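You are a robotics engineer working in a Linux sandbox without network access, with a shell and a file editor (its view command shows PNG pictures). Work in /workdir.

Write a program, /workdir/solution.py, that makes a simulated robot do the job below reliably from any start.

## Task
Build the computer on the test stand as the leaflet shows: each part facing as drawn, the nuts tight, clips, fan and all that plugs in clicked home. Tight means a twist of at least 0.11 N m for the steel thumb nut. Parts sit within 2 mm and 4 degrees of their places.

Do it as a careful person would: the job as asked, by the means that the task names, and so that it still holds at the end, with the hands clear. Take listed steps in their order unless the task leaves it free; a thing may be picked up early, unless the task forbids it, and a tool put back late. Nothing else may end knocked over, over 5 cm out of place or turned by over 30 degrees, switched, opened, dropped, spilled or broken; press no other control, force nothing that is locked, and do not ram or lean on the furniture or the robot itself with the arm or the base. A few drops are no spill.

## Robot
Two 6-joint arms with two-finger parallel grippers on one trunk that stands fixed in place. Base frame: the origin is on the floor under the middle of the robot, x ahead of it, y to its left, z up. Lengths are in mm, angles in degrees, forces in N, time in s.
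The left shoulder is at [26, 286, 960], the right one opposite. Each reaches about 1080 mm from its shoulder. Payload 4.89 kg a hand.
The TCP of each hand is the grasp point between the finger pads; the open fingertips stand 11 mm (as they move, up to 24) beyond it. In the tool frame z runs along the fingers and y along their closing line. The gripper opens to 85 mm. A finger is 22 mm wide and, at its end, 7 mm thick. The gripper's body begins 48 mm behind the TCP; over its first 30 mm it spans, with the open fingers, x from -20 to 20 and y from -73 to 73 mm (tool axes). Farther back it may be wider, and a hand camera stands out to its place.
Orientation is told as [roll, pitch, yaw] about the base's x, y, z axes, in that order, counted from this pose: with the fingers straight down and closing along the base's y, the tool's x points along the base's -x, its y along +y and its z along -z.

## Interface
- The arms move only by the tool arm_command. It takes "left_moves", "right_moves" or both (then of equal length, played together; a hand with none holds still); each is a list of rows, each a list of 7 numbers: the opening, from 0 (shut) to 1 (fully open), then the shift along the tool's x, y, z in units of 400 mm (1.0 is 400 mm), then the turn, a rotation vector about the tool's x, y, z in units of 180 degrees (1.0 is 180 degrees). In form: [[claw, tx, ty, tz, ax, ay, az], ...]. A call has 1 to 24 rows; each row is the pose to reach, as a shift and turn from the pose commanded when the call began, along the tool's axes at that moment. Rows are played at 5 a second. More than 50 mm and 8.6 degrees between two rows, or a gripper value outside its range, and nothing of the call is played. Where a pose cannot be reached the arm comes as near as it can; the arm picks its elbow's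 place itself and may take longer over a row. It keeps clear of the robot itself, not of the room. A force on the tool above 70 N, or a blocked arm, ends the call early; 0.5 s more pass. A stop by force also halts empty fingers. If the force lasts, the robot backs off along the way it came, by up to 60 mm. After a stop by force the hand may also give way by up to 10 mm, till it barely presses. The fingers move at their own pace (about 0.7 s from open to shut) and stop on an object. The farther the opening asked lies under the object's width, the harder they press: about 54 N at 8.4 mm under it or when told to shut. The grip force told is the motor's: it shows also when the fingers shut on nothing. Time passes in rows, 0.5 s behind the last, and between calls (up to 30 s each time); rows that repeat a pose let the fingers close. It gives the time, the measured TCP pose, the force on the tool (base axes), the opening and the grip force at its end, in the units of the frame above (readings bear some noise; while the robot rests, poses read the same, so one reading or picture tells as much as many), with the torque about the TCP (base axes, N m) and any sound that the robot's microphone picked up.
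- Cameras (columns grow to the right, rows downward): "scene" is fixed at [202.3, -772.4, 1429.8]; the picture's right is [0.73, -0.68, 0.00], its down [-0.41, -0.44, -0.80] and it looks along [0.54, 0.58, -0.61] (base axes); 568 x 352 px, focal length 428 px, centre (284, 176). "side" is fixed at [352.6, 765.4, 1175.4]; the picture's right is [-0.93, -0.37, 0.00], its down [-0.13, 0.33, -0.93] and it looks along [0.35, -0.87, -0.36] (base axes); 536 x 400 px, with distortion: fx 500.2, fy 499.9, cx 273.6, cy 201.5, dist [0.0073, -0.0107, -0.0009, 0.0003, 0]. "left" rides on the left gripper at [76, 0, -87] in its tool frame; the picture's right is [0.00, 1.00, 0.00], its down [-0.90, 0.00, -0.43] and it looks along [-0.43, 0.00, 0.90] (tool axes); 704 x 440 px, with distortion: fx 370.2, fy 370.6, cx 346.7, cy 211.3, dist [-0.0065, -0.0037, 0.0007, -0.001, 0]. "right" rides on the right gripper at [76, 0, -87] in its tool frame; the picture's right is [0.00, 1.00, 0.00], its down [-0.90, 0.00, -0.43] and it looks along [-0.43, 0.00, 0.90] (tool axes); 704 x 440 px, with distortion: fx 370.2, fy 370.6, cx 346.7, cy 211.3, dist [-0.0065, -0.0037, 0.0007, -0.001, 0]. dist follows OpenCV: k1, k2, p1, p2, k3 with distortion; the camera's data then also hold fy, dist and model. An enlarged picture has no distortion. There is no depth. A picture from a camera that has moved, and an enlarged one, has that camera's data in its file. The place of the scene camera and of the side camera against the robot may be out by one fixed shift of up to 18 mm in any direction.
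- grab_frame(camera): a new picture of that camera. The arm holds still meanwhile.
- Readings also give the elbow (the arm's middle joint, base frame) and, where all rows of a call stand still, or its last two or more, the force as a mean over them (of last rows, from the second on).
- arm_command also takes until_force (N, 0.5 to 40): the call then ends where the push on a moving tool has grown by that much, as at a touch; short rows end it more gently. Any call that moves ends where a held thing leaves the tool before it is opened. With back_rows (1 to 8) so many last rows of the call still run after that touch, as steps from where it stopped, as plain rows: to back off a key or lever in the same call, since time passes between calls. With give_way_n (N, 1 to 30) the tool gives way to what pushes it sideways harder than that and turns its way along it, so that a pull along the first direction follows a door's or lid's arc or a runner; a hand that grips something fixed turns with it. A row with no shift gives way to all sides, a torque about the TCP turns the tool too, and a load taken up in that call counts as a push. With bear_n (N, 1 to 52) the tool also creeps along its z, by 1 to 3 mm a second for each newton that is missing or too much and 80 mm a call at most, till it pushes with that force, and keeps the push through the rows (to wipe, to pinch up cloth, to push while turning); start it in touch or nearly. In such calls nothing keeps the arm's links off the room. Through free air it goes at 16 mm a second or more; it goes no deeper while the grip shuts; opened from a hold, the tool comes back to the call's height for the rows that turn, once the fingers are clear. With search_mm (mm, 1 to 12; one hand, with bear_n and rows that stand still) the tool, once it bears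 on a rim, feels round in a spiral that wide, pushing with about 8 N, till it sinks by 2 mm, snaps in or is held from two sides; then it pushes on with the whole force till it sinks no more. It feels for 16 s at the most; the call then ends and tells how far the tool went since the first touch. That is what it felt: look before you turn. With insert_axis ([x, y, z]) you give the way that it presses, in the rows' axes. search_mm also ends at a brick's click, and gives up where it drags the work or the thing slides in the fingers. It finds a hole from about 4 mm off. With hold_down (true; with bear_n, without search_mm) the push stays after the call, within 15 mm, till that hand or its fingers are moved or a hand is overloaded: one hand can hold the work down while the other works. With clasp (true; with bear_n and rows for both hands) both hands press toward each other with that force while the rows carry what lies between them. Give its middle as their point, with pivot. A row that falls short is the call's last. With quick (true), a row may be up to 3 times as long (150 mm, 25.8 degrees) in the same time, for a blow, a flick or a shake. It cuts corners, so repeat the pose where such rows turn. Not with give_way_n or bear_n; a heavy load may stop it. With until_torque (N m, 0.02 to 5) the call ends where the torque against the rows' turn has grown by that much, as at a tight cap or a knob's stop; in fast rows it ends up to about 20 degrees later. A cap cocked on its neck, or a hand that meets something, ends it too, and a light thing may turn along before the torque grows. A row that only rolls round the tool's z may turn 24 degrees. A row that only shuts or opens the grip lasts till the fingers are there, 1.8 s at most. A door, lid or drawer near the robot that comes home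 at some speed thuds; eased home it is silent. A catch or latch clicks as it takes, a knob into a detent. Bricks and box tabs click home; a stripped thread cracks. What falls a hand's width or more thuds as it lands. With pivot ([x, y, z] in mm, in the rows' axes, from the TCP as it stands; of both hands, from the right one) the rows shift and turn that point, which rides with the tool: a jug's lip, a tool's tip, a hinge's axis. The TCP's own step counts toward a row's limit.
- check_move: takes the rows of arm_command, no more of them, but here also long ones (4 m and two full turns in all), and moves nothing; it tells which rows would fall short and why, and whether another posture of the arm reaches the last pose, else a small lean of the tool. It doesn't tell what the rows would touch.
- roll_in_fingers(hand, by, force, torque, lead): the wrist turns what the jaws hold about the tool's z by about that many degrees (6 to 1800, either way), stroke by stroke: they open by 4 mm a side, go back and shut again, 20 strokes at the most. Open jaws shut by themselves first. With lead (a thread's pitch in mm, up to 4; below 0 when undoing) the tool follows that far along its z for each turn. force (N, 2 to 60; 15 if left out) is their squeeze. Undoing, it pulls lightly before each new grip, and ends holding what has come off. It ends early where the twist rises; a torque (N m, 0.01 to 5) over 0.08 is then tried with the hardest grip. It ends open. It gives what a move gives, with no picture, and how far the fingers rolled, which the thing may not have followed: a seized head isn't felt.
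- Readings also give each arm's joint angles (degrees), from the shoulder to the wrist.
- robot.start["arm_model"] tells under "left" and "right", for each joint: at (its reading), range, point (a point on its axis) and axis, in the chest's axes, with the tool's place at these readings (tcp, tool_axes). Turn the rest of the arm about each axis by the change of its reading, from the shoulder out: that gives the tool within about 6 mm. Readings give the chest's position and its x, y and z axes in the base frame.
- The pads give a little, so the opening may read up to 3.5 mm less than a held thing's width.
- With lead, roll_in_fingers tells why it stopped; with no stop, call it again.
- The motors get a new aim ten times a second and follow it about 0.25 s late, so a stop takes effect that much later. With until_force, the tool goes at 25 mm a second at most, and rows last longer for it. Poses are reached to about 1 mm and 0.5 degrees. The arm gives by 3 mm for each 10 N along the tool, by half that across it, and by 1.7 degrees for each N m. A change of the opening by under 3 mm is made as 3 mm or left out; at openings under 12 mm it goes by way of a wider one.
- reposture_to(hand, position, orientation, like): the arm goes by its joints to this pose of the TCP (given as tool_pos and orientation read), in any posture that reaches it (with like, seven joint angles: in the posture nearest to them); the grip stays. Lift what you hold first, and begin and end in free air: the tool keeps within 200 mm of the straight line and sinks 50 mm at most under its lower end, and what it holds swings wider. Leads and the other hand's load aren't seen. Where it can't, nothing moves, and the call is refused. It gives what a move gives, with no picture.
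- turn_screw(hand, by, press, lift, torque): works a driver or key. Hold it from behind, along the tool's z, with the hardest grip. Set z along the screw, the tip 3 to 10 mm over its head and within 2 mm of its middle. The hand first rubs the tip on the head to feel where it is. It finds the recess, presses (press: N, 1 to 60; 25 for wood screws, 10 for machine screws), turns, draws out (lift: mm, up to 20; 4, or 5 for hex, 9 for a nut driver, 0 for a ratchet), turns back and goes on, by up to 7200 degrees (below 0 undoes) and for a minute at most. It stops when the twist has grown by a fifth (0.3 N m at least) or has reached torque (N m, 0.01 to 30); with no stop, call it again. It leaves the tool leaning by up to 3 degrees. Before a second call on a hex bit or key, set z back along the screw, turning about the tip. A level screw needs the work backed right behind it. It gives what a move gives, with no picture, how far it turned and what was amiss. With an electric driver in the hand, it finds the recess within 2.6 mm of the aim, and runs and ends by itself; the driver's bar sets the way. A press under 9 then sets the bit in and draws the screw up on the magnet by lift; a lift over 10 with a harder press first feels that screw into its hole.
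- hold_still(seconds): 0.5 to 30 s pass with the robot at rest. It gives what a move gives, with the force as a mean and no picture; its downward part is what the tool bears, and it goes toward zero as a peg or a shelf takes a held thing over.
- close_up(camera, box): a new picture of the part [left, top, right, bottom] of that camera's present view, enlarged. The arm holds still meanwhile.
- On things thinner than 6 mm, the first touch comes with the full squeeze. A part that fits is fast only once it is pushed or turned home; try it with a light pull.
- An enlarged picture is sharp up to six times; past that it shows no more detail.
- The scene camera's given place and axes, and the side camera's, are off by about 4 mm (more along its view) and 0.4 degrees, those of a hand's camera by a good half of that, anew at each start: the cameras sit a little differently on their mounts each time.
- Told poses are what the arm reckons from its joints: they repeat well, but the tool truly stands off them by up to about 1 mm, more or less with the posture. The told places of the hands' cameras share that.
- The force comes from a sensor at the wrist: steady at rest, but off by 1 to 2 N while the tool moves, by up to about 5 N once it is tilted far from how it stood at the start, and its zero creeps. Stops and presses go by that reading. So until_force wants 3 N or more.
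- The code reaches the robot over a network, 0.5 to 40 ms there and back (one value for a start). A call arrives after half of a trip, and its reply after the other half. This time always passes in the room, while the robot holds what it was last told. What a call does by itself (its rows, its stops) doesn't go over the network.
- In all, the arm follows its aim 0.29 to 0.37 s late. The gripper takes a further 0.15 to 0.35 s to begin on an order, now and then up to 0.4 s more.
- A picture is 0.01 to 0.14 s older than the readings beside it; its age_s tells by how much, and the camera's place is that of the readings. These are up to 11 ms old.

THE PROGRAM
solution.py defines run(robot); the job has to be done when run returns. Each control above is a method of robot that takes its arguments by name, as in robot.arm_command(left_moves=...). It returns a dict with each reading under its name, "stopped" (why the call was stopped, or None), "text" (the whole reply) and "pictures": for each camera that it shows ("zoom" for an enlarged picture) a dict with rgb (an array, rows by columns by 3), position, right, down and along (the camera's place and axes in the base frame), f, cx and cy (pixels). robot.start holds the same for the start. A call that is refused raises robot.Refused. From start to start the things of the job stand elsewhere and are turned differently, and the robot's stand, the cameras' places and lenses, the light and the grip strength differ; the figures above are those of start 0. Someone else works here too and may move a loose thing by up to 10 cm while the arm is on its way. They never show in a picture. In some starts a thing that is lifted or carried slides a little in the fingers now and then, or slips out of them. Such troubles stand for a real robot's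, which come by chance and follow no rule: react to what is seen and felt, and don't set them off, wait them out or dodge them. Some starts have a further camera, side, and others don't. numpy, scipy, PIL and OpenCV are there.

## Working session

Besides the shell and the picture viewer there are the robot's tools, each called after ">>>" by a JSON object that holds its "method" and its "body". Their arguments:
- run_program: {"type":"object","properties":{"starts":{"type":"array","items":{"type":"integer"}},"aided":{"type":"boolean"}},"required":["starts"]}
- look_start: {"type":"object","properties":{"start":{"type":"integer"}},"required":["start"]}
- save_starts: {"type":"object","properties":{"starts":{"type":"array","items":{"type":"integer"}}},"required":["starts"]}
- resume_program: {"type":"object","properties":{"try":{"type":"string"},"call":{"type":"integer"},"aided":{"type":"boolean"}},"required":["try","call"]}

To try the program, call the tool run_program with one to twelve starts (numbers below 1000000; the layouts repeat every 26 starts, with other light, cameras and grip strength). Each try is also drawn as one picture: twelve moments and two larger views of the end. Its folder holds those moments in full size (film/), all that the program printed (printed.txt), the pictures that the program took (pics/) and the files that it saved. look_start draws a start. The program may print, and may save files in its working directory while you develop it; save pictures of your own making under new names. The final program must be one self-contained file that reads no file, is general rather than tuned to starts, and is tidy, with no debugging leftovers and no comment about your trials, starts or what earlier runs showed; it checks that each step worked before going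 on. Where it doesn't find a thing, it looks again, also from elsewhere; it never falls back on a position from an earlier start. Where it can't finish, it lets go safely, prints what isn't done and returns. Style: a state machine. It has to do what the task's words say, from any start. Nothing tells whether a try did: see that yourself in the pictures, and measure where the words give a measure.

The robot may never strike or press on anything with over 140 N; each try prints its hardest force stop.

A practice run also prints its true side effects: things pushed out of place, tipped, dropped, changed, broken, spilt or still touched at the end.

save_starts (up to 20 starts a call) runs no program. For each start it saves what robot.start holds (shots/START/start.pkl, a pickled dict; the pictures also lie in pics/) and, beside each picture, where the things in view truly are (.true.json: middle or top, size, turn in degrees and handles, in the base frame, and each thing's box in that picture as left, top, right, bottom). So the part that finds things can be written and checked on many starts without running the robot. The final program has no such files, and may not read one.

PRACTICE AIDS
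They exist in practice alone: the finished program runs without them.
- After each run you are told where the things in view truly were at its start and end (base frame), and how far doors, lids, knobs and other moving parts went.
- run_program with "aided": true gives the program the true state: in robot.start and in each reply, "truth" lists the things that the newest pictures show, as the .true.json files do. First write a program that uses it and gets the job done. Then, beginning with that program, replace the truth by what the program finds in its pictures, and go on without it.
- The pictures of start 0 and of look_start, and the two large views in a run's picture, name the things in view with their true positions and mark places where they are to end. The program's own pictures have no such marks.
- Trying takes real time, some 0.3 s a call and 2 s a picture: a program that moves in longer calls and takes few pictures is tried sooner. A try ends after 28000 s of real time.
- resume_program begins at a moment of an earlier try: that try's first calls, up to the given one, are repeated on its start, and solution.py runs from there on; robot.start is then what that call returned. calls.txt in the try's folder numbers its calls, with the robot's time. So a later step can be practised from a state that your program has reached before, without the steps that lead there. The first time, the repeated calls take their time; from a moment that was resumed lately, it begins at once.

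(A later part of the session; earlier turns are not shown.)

View /workdir/v/a.png

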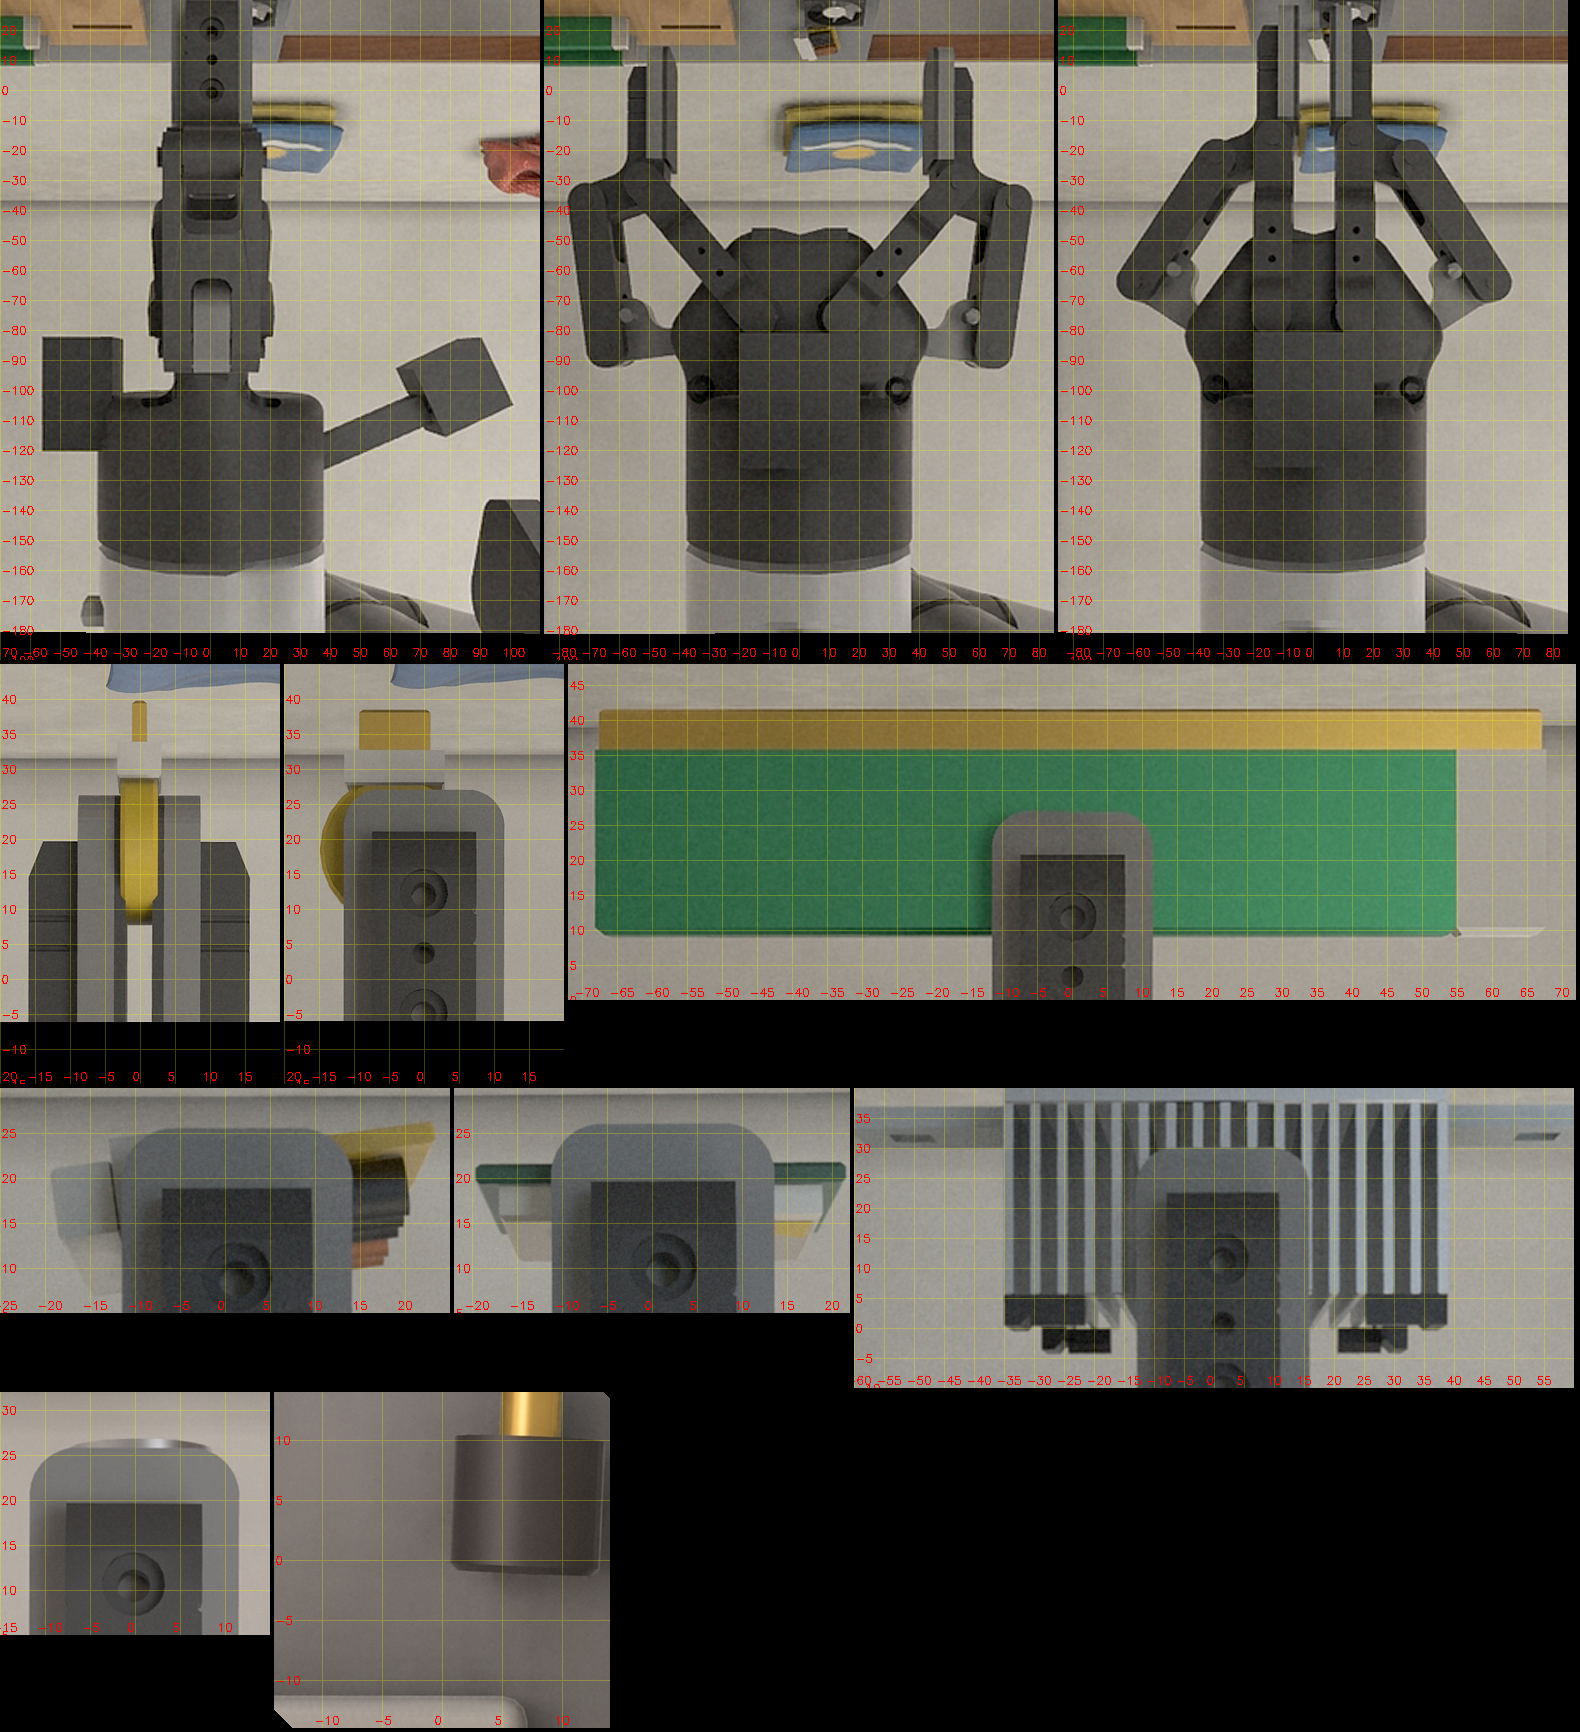

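```bash
cd /workdir; ls; ls src tools runs; cat src/a_geom.py src/b_kin.py
```

```text
pics
runs
shots
solution.py
src
start0
tools
v
runs:
003_start0
004_start0
005_start0
006_start0
006_start3
007_start0
007_start1
007_start2
007_start3
008_start1
009_start21
010_start0
010_start2
011_start0
011_start2
011_start8

src:
a_geom.py
b_kin.py
c_solid.py
e_fit.py

tools:
base0.py
gather.py
mont.py
ortho.py
show.py
t_kin.py
import itertools
import math

import cv2
import numpy as np
from scipy import ndimage
from scipy.spatial import ConvexHull
from scipy.spatial.transform import Rotation

# ----------------------------------------------------------------------------
# Geometry.  Poses are 4x4 matrices; lengths are in mm and angles in degrees.
# ----------------------------------------------------------------------------

EX, EY, EZ = np.eye(3)
FINGERS_DOWN = np.diag([-1.0, 1.0, -1.0])


def vec(*values):
    return np.array(values, float)


def unit(v):
    v = np.asarray(v, float)
    return v / max(np.linalg.norm(v), 1e-12)


def cross(a, b):
    return np.array([a[1] * b[2] - a[2] * b[1], a[2] * b[0] - a[0] * b[2], a[0] * b[1] - a[1] * b[0]])


def rot_from_vector(v):
    """Rotation matrix of a rotation vector given in degrees."""
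    return cv2.Rodrigues(np.radians(np.asarray(v, float)))[0]


def rot_vector(rotation):
    """Rotation vector, in degrees, of a rotation matrix."""
    return Rotation.from_matrix(rotation[:3, :3]).as_rotvec(degrees=True)


def rot(axis, angle):
    return rot_from_vector(unit(axis) * angle)


def pose(position=(0, 0, 0), rotation=None):
    t = np.eye(4)
    t[:3, 3] = position
    if rotation is not None:
        t[:3, :3] = rotation
    return t


def inverse(t):
    return pose(-t[:3, :3].T @ t[:3, 3], t[:3, :3].T)


def apply(t, points):
    return np.asarray(points, float) @ t[:3, :3].T + t[:3, 3]


def shifted(t, offset):
    """The pose moved by an offset given in the parent frame."""
    return pose(t[:3, 3] + offset, t[:3, :3])


def turned(t, axis, angle, point=None):
    """The pose turned about an axis of the parent frame through a point (its own origin by default)."""
    point = t[:3, 3] if point is None else np.asarray(point, float)
    r = rot(axis, angle)
    return pose(point + r @ (t[:3, 3] - point), r @ t[:3, :3])


def frame_zy(z, y):
    """Rotation with the given z axis and a y axis as near to the given one as can be."""
    z = unit(z)
    x = unit(cross(y, z))
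    return np.column_stack([x, cross(z, x), z])


def angle_between(a, b):
    return math.degrees(math.acos(max(-1.0, min(1.0, float(unit(a) @ unit(b))))))


def rot_between(a, b):
    """The smallest rotation that takes direction a to direction b."""
    axis = cross(a, b)
    if np.linalg.norm(axis) < 1e-9:
        axis = cross(a, EX if abs(unit(a)[0]) < 0.9 else EY)
    return rot(axis, angle_between(a, b))


def distance(a, b):
    """Shift and turn between two poses."""
    cosine = (np.sum(a[:3, :3] * b[:3, :3]) - 1) / 2
    return float(np.linalg.norm(a[:3, 3] - b[:3, 3])), math.degrees(math.acos(max(-1.0, min(1.0, cosine))))


def blend(a, b, share):
    turn = rot_vector(a[:3, :3].T @ b[:3, :3])
    return pose(a[:3, 3] + share * (b[:3, 3] - a[:3, 3]), a[:3, :3] @ rot_from_vector(turn * share))


def line_of_poses(a, b, step, turn_step):
    """Poses from a (left out) to b in even steps."""
    shift, turn = distance(a, b)
    count = max(1, math.ceil(max(shift / step, turn / turn_step) - 1e-9))
    return [blend(a, b, k / count) for k in range(1, count + 1)]


def wrap(angle):
    return (angle + 180.0) % 360.0 - 180.0


def heading(v):
    return math.degrees(math.atan2(v[1], v[0]))


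def direction(angle):
    return vec(math.cos(math.radians(angle)), math.sin(math.radians(angle)), 0)


# ----------------------------------------------------------------------------
# Arm kinematics: base turn, three parallel joints and a wrist.
# ----------------------------------------------------------------------------

class Kinematics:
    """Closed-form kinematics of one arm, in the posture family that the arm starts in."""

    def __init__(self, model, chest):
        moving = [0, 1, 3, 4, 5, 6]
        points = apply(chest, np.array(model["point"])[moving])
        axes = np.array(model["axis"])[moving] @ chest[:3, :3].T
        tcp = apply(chest, model["tcp"])
        self.limits = np.array(model["range"])[moving]
        self.base = points[0]
        self.mirror = 1.0 if axes[0][2] > 0 else -1.0
        across = unit(axes[1])

        def in_plane(a, b):
            return float(np.linalg.norm((b - a) - across * ((b - a) @ across)))

        self.upper = in_plane(points[1], points[2])
        self.fore = in_plane(points[2], points[3])
        self.offset = abs(float((points[4] - points[0]) @ across))
        self.wrist = abs(float((points[5] - points[4]) @ axes[4]))
        self.hand = abs(float((tcp - points[4]) @ axes[5]))

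    def chain(self, q):
        """Tool pose, and the joint centres from the shoulder to the wrist."""
        m = self.mirror
        a1, a2, a3, a4, a5, a6 = np.radians(q)
        out = vec(math.cos(a1), m * math.sin(a1), 0)
        inward = vec(-math.sin(a1), m * math.cos(a1), 0)
        elbow = self.base + self.upper * (out * math.sin(a2) + EZ * math.cos(a2))
        first = elbow + self.fore * (out * math.sin(a2 + a3) + EZ * math.cos(a2 + a3))
        pitch = a2 + a3 - a4
        link = out * math.cos(pitch) - EZ * math.sin(pitch)
        down = -out * math.sin(pitch) - EZ * math.cos(pitch)
        second = first + inward * self.offset
        third = second + link * self.wrist
        z = down * math.sin(a5) + inward * math.cos(a5)
        side = inward * math.sin(a5) - down * math.cos(a5)
        x = -link * math.cos(a6) + side * math.sin(a6)
        tool = pose(third + z * self.hand, np.column_stack([x, cross(z, x), z]))
        return tool, (self.base, elbow, first, second, third, inward)

    def forward(self, q):
        return self.chain(q)[0]

    def solve(self, tool):
        """Joint angles for a tool pose, or None out of reach.  Limits are judged by margin()."""
        m = self.mirror
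        x, z = tool[:3, 0], tool[:3, 2]
        third = tool[:3, 3] - z * self.hand - self.base
        radius = math.hypot(third[0], third[1])
        if radius < self.offset + 1:
            return None
        a1 = math.atan2(m * third[1], third[0]) - math.asin(self.offset / radius)
        out = vec(math.cos(a1), m * math.sin(a1), 0)
        inward = vec(-math.sin(a1), m * math.cos(a1), 0)
        a5 = math.acos(max(-1.0, min(1.0, z @ inward)))
        pitch = math.atan2(-(z @ out), -z[2])
        link = out * math.cos(pitch) - EZ * math.sin(pitch)
        down = -out * math.sin(pitch) - EZ * math.cos(pitch)
        side = inward * math.sin(a5) - down * math.cos(a5)
        a6 = math.atan2(x @ side, -(x @ link))
        first = third - link * self.wrist
        reach, height = first @ out, first[2]
        cosine = (reach ** 2 + height ** 2 - self.upper ** 2 - self.fore ** 2) / (2 * self.upper * self.fore)
        if abs(cosine) > 1:
            return None
        a3 = math.acos(cosine)
        a2 = math.atan2(reach, height) - math.atan2(self.fore * math.sin(a3), self.upper + self.fore * cosine)
        return np.degrees([a1, a2, a3, a2 + a3 - pitch, a5, a6])

    def margin(self, q):
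        """Degrees to the nearest joint limit or singular posture."""
        if q is None:
            return -180.0
        to_limit = min(np.min(q - self.limits[:, 0]), np.min(self.limits[:, 1] - q))
        return float(min(to_limit, q[2] - 8.0, q[4] - 12.0))
```

```bash
cd /workdir; cat src/c_solid.py src/e_fit.py
```

```text
# ----------------------------------------------------------------------------
# Shapes: every thing is a set of coloured convex solids.
# ----------------------------------------------------------------------------

class Solid:
    """A convex solid spanned between two polygons with equally many corners."""

    def __init__(self, lower, upper, colour, smooth=False):
        lower, upper = np.asarray(lower, float), np.asarray(upper, float)
        count = len(lower)
        self.colour = np.asarray(colour, float)
        self.vertices = np.vstack([lower, upper])
        ring, after = np.arange(count), np.roll(np.arange(count), -1)
        caps = [np.cross(p - p.mean(0), p[after] - p.mean(0)).sum(0) for p in (lower, upper)]
        normals = np.vstack([np.cross(upper[after] - lower, upper - lower[after]), caps])
        anchors = np.vstack([lower, lower[:1], upper[:1]])
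        normals /= np.linalg.norm(normals, axis=1, keepdims=True)
        normals *= np.sign(np.sum(normals * (anchors - self.vertices.mean(0)), axis=1))[:, None]
        self.normals, self.offsets = normals, np.sum(normals * anchors, axis=1)
        self.edge_ends = np.stack([np.vstack([lower, upper, lower]), np.vstack([lower[after], upper[after], upper])], 1)
        faces = np.stack([np.tile(ring, 3), np.r_[[count] * count, [count + 1] * count, np.roll(ring, 1)]], 1)
        self.edge_normals = normals[faces]
        self.edge_smooth = np.r_[np.zeros(2 * count, bool), np.full(count, smooth)]


def extrude(axis, span, polygon, colour, smooth=False, far_polygon=None):
    """A prism along axis 'x', 'y' or 'z'; the polygon lists the two other coordinates in their order."""
    index = "xyz".index(axis)
    ends = (polygon, polygon if far_polygon is None else far_polygon)
    lower, upper = (np.insert(np.asarray(p, float), index, level, axis=1) for p, level in zip(ends, span))
    return Solid(lower, upper, colour, smooth)


def box(xs, ys, zs, colour):
    return extrude("z", zs, [(xs[0], ys[0]), (xs[1], ys[0]), (xs[1], ys[1]), (xs[0], ys[1])], colour)


def about(middle, size):
    return middle - size / 2, middle + size / 2


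def cylinder(axis, span, centre, diameter, colour, far_diameter=None, sides=24):
    angles = (np.arange(sides) + 0.5) * 2 * np.pi / sides
    circle = np.column_stack([np.cos(angles), np.sin(angles)]) / 2
    far = diameter if far_diameter is None else far_diameter
    return extrude(axis, span, circle * diameter + centre, colour, sides > 8, circle * far + centre)


def wall(axis, span, inner, outer, zs, lead, colour):
    """A socket's wall along axis 'x' or 'y' with a lead-in (width, depth) at its inner top edge."""
    top_inner = inner + math.copysign(lead[0], outer - inner)
    profile = [(outer, zs[0]), (inner, zs[0]), (inner, zs[1] - lead[1]), (top_inner, zs[1]), (outer, zs[1])]
    return extrude(axis, span, profile, colour)


def socket(centre, inner, outer, zs, lead, colour, corners=None):
    """Four walls round a rectangular pocket; with corners, only wall pieces that long at each corner."""
    solids = []
    for along, axis in enumerate("xy"):
        across = 1 - along
        low, high = about(centre[along], outer[along])
        spans = [(low, high)] if corners is None else [(low, low + corners[along]), (high - corners[along], high)]
        for span, sign in itertools.product(spans, (-0.5, 0.5)):
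            solids.append(wall(axis, span, centre[across] + sign * inner[across],
                               centre[across] + sign * outer[across], zs, lead, colour))
    return solids


class Shape:
    """Solids for the eye, and boxes (x, y and z spans) for keeping clear."""

    def __init__(self, solids, hull=None):
        self.solids = solids
        self.colours = np.array([s.colour for s in solids])
        self.edge_ends = np.concatenate([s.edge_ends for s in solids])
        self.edge_normals = np.concatenate([s.edge_normals for s in solids])
        self.edge_smooth = np.concatenate([s.edge_smooth for s in solids])
        self.vertices = np.concatenate([s.vertices for s in solids])
        self.first_vertex = np.cumsum([0] + [len(s.vertices) for s in solids[:-1]])
        self.low, self.high = self.vertices.min(0), self.vertices.max(0)
        self.centre = (self.low + self.high) / 2
        self.radius = float(np.linalg.norm(self.vertices - self.centre, axis=1).max())
        spans = np.array(hull if hull is not None else [list(zip(self.low, self.high))], float)
        self.box_centres, self.box_halves = spans.mean(2), np.abs(spans[:, :, 1] - spans[:, :, 0]) / 2


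def trace(bodies, view, pixels):
    """Cast the rays of pixels into bodies, a list of (shape, pose).

    Gives for each ray the depth, the body's index (-1 for none), the colour and the normal of what it meets.
    """
    count = len(pixels)
    depth, owner = np.full(count, np.inf), np.full(count, -1)
    colour, normal = np.zeros((count, 3)), np.zeros((count, 3))
    rays = view.rays(pixels)
    for index, (shape, placed) in enumerate(bodies):
        corners, corner_depth = view.project(apply(placed, shape.vertices))
        behind = np.minimum.reduceat(corner_depth, shape.first_vertex) < 5
        low = np.minimum.reduceat(corners, shape.first_vertex)
        high = np.maximum.reduceat(corners, shape.first_vertex)
        near = ((pixels[:, 0] >= low[:, :1]) & (pixels[:, 0] <= high[:, :1])
                & (pixels[:, 1] >= low[:, 1:]) & (pixels[:, 1] <= high[:, 1:]) & ~behind[:, None])
        origin = apply(inverse(placed), view.position)
        local = rays @ placed[:3, :3]
        for number in np.flatnonzero(near.any(1)):
            solid, which = shape.solids[number], np.flatnonzero(near[number])
            slope = local[which] @ solid.normals.T
            slope[np.abs(slope) < 1e-9] = 1e-9
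            crossing = (solid.offsets - solid.normals @ origin) / slope
            entering = np.where(slope < 0, crossing, -np.inf)
            face = entering.argmax(1)
            enter = entering[np.arange(len(which)), face]
            hit = (enter < np.where(slope > 0, crossing, np.inf).min(1)) & (enter < depth[which]) & (enter > 0)
            which = which[hit]
            depth[which], owner[which], colour[which] = enter[hit], index, solid.colour
            normal[which] = solid.normals[face[hit]] @ placed[:3, :3].T
    return depth, owner, colour, normal


# ----------------------------------------------------------------------------
# Pictures, and fitting shapes to their edges.
# ----------------------------------------------------------------------------

def colour_features(rgb):
    """Log brightness, and two colour ratios that shading leaves alone."""
    logs = np.log(np.maximum(np.asarray(rgb, np.float32), 0) + np.float32(12))
    red, green, blue = logs[..., 0], logs[..., 1], logs[..., 2]
    return np.stack([(red + green + blue) / 3, red - green, (red + green) / 2 - blue], -1)


class View:
    """One undistorted picture with its camera; camera is the pose of right, down and along."""

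    def __init__(self, rgb, focal, centre, camera):
        self.rgb, self.focal, self.centre, self.camera = rgb, focal, np.asarray(centre, float), camera
        self.height, self.width = rgb.shape[:2]
        self.blockers = []
        self.mount = None
        self.tool = None
        self._features = {}

    @property
    def position(self):
        return self.camera[:3, 3]

    def project(self, points):
        local = (np.asarray(points, float) - self.position) @ self.camera[:3, :3]
        depth = local[..., 2]
        return self.centre + self.focal * local[..., :2] / np.maximum(depth, 1.0)[..., None], depth

    def rays(self, pixels):
        flat = (np.asarray(pixels, float) - self.centre) / self.focal
        return np.concatenate([flat, np.ones(flat.shape[:-1] + (1,))], -1) @ self.camera[:3, :3].T

    def on_level(self, pixels, level):
        rays = self.rays(pixels)
        return self.position + rays * ((level - self.position[2]) / np.minimum(rays[..., 2:], -1e-3))

    def holds(self, pixels, border=0):
        return ((pixels[..., 0] >= border) & (pixels[..., 0] <= self.width - 1 - border)
                & (pixels[..., 1] >= border) & (pixels[..., 1] <= self.height - 1 - border))

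    def scale_at(self, point):
        """Pixels to the millimetre at a point."""
        return self.focal / max(float((point - self.position) @ self.camera[:3, 2]), 20.0)

    def features(self, stride=1):
        if stride not in self._features:
            self._features[stride] = colour_features(cv2.GaussianBlur(self.rgb, (0, 0), 0.8 * stride))
        return self._features[stride]

    def sample(self, pixels, stride=1):
        grid = pixels.astype(np.float32).reshape(len(pixels), -1, 2)
        values = cv2.remap(self.features(stride), grid, None, cv2.INTER_LINEAR, borderMode=cv2.BORDER_REPLICATE)
        return values.reshape(pixels.shape[:-1] + (3,))


def expected_features(colour, normal):
    """Features of a surface colour under light from above."""
    return colour_features(colour * (0.72 + 0.28 * normal[:, 2:]))


def colour_match(seen, expected):
    """From 1 for a colour as expected down to 0; shade and gloss are allowed for."""
    tint = np.linalg.norm(expected[..., 1:], axis=-1)
    scale = np.clip(np.sum(seen[..., 1:] * expected[..., 1:], -1) / np.maximum(tint ** 2, 1e-3), 0.6, 1.25)
    off_colour = np.sum((seen[..., 1:] - scale[..., None] * expected[..., 1:]) ** 2, -1) / (0.10 + 0.10 * tint) ** 2
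    off_brightness = np.maximum(np.abs(seen[..., 0] - expected[..., 0]) - 0.15, 0) ** 2 / 0.35 ** 2
    return np.exp(-0.5 * (off_colour + off_brightness))


class EdgeSamples:
    """Points on the edges that a placed shape shows in a view, with the evidence found across each."""

    def __init__(self, shape, placed, view, reach, others=(), budget=500, region=None):
        self.view = view
        pixels_per_mm = view.scale_at(apply(placed, shape.centre) if region is None else region[0])
        self.stride = int(min(4, max(1, math.ceil(reach * pixels_per_mm / 16))))
        self._place(shape, placed, budget, region)
        if len(self.points):
            self._keep_visible([(shape, placed)] + list(others) + view.blockers)
        self.count = len(self.points)
        if self.count:
            self._measure(int(min(24, max(4, reach * pixels_per_mm / self.stride))))

    def _place(self, shape, placed, budget, region):
        view = self.view
        eye = apply(inverse(placed), view.position)
        facing = np.einsum("efk,ek->ef", shape.edge_normals, eye - shape.edge_ends.mean(1)) > 0
        edges = np.flatnonzero(np.where(shape.edge_smooth, facing[:, 0] != facing[:, 1], facing.any(1)))
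        ends = apply(placed, shape.edge_ends[edges])
        pixels, _ = view.project(ends)
        lengths = np.minimum(np.linalg.norm(pixels[:, 1] - pixels[:, 0], axis=1), 4000)
        bounds = np.r_[0, np.cumsum(lengths)]
        marks = np.arange(1.0, bounds[-1], 3.0)
        which = np.searchsorted(bounds, marks) - 1
        share = (marks - bounds[which]) / lengths[which]
        tangents = (ends[:, 1] - ends[:, 0])[which]
        points = ends[which, 0] + share[:, None] * tangents
        pixels, depth = view.project(points)
        keep = view.holds(pixels, 4) & (depth > 20)
        if region is not None:
            keep &= np.linalg.norm(points - region[0], axis=1) < region[1]
        keep = np.flatnonzero(keep)
        keep = keep[::max(1, len(keep) // (2 * budget))]
        self.edge, self.share = edges[which[keep]], share[keep]
        self.points, self.pixels, self.depth = points[keep], pixels[keep], depth[keep]
        along = view.project(self.points + tangents[keep] * 1e-3)[0] - self.pixels
        along /= np.maximum(np.linalg.norm(along, axis=1, keepdims=True), 1e-12)
        self.across = np.column_stack([-along[:, 1], along[:, 0]])

    def _keep_visible(self, bodies):
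        count = len(self.points)
        gap = 1.5 * self.stride
        sides = np.vstack([self.pixels - gap * self.across, self.pixels + gap * self.across])
        depth, owner, colour, normal = trace(bodies, self.view, sides)
        expected = expected_features(colour, normal).reshape(2, count, 3)
        depth, owner, normal = depth.reshape(2, count), owner.reshape(2, count), normal.reshape(2, count, 3)
        slack = 0.4 + 5 * gap * self.depth / self.view.focal
        behind = np.minimum(depth - self.depth, 1e3)
        keep = (behind.min(0) > -slack) & ((np.abs(behind) < slack) & (owner == 0)).any(0)
        known = owner >= 0
        change = np.linalg.norm(expected[0] - expected[1], axis=1)
        crease = np.sum(normal[0] * normal[1], axis=1) < 0.9
        keep &= ~known.all(0) | (change > 0.08) | crease | (behind.max(0) > 2 * slack + 1)
        self.clear = np.where(known.all(0), np.clip(change / 0.35, 0.25, 1.0), 1.0)[keep]
        self.expected, self.known = expected[:, keep], known[:, keep]
        for name in ("edge", "share", "points", "pixels", "depth", "across"):
            setattr(self, name, getattr(self, name)[keep])

    def _measure(self, steps):
        """Score each place along each sample's cross line as that sample's edge."""
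        stride, rim = self.stride, 3
        line = np.arange(-steps - rim, steps + rim + 1) * float(stride)
        along = np.column_stack([self.across[:, 1], -self.across[:, 0]])[:, None] * stride
        pixels = self.pixels[:, None] + line[None, :, None] * self.across[:, None]
        profile = sum(self.view.sample(pixels + k * along, stride) for k in (-1.5, 0, 1.5)) / 3
        slope = np.linalg.norm(profile[:, 2:] - profile[:, :-2], axis=2)[:, rim - 2:len(line) - rim]
        before, here, after = slope[:, :-2], slope[:, 1:-1], slope[:, 2:]
        peak = (here >= before) & (here > after)
        self.offsets = line[rim:-rim] + stride * peak * 0.5 * (before - after) / np.minimum(before - 2 * here + after, -1e-6)
        floor = 0.02 + 1.5 * float(np.median(slope))
        strength = here ** 2 / (here ** 2 + (1.5 * floor) ** 2) * (here > floor)
        sides = (profile[:, :-2 * rim], profile[:, 2 * rim:])
        match = [colour_match(side, self.expected[k][:, None]) for k, side in enumerate(sides)]
        for k in (0, 1):
            other = colour_match(sides[k], self.expected[1 - k][:, None])
            match[k] = np.where(self.known[k][:, None], match[k], 1 - 0.4 * other)
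        self.scores = peak * strength * (0.05 + 0.95 * match[0] * match[1]) * self.view.holds(pixels[:, rim:-rim], 2)

    def pixel_gradient(self):
        """Change of each sample's place along its cross line for a shift of its point."""
        camera = self.view.camera[:3, :3]
        flat = (self.pixels - self.view.centre) / self.view.focal
        local = np.column_stack([self.across, -np.sum(self.across * flat, axis=1)])
        return (local * (self.view.focal / self.depth)[:, None]) @ camera.T

    def jacobian(self, pivot):
        """The same for a shift of the shape and a turn, in degrees, about a pivot."""
        gradient = self.pixel_gradient()
        return np.hstack([gradient, np.radians(np.cross(self.points - pivot, gradient))])

    def pull(self, predicted, spread):
        """Where each sample's edge most likely lies, and how sure that is."""
        near = self.scores * np.exp(-0.5 * ((self.offsets - predicted[:, None]) / spread) ** 2)
        total = near.sum(1)
        return (near * self.offsets).sum(1) / np.maximum(total, 1e-9), self.clear * total / (total + 0.25)

    def agreement(self, tolerance):
        """For each sample, the score of an edge within the tolerance, in pixels, of its place."""
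        return (self.scores * (np.abs(self.offsets) <= tolerance)).max(1)


def moved(placed, change, pivot):
    """The pose after a change of a shift and a turn about a pivot."""
    turn = rot_from_vector(change[3:])
    return pose(pivot + change[:3] + turn @ (placed[:3, 3] - pivot), turn @ placed[:3, :3])


def change_between(start, end, pivot):
    """The change that moved() needs to take start to end."""
    step = end @ inverse(start)
    return np.r_[apply(step, pivot) - pivot, rot_vector(step)]


def stiffness(shift, turn, axes=None):
    """Information matrix for spreads along and about the given axes (the base's by default)."""
    axes = np.eye(3) if axes is None else axes[:3, :3]
    matrix = np.zeros((6, 6))
    for block, spread in ((slice(0, 3), shift), (slice(3, 6), turn)):
        matrix[block, block] = axes @ np.diag(np.broadcast_to(np.asarray(spread, float), 3) ** -2.0) @ axes.T
    return matrix


def anneal(terms, information, bias, first_spread):
    """Solve for the change that lays samples on edges; terms are (samples, jacobian), spreads in mm."""
    change = np.zeros(len(bias))
    matrix = information
    for spread in np.geomspace(first_spread, first_spread / 3.5, 6):
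        matrix, target = information.copy(), bias.copy()
        for samples, jacobian in terms:
            pixels = max(spread * samples.view.focal / float(np.median(samples.depth)), 0.9 * samples.stride)
            found, sureness = samples.pull(jacobian @ change, pixels)
            weight = sureness / pixels ** 2 * min(1.0, 60.0 / samples.count)
            matrix += jacobian.T @ (jacobian * weight[:, None])
            target += jacobian.T @ (weight * found)
        change = np.linalg.solve(matrix, target)
    return change, matrix


class Fit:
    """The result of fitting: the pose, the share of edges confirmed, and the spread left in mm and degrees."""

    def __init__(self, placed, quality, count, spread):
        self.pose, self.quality, self.count, self.spread = placed, quality, count, spread


def fit_shape(shape, start, views, reach, prior=None, others=(), region=None, budget=500, finest=0.6):
    """Lay a shape's edges on those in the views, from a start that is within reach (mm).

    prior is (pose, information); region is (point, radius) and limits the edges used.
    """
    anchor, information = prior if prior is not None else (start, stiffness(3 * reach, 12))
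    placed, matrix = start, information
    reaches = [reach]
    while reaches[-1] > finest:
        reaches.append(max(reaches[-1] * 0.5, finest))
    for reach in reaches:
        pivot = apply(placed, shape.centre) if region is None else region[0]
        found = [EdgeSamples(shape, placed, view, reach, others, budget, region) for view in views]
        terms = [(samples, samples.jacobian(pivot)) for samples in found if samples.count > 3]
        bias = information @ change_between(placed, anchor, pivot)
        change, matrix = anneal(terms, information, bias, 0.6 * reach)
        placed = moved(placed, change, pivot)
    quality, count = edge_quality(shape, placed, views, others, region, budget, finest / 2)
    return Fit(placed, quality, count, np.sqrt(np.diag(np.linalg.inv(matrix))))


def edge_quality(shape, placed, views, others=(), region=None, budget=500, tolerance=0.3):
    """The share of a placed shape's edges that the views confirm, and the number of samples behind that."""
    total = weight = 0.0
    for view in views:
        samples = EdgeSamples(shape, placed, view, tolerance, others, budget, region)
        if samples.count:
            pixels = max(1.2, tolerance * view.focal / float(np.median(samples.depth)))
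            total += float(samples.clear @ np.minimum(samples.agreement(pixels) / 0.5, 1))
            weight += float(samples.clear.sum())
    return total / max(weight, 1.0), int(weight)
```

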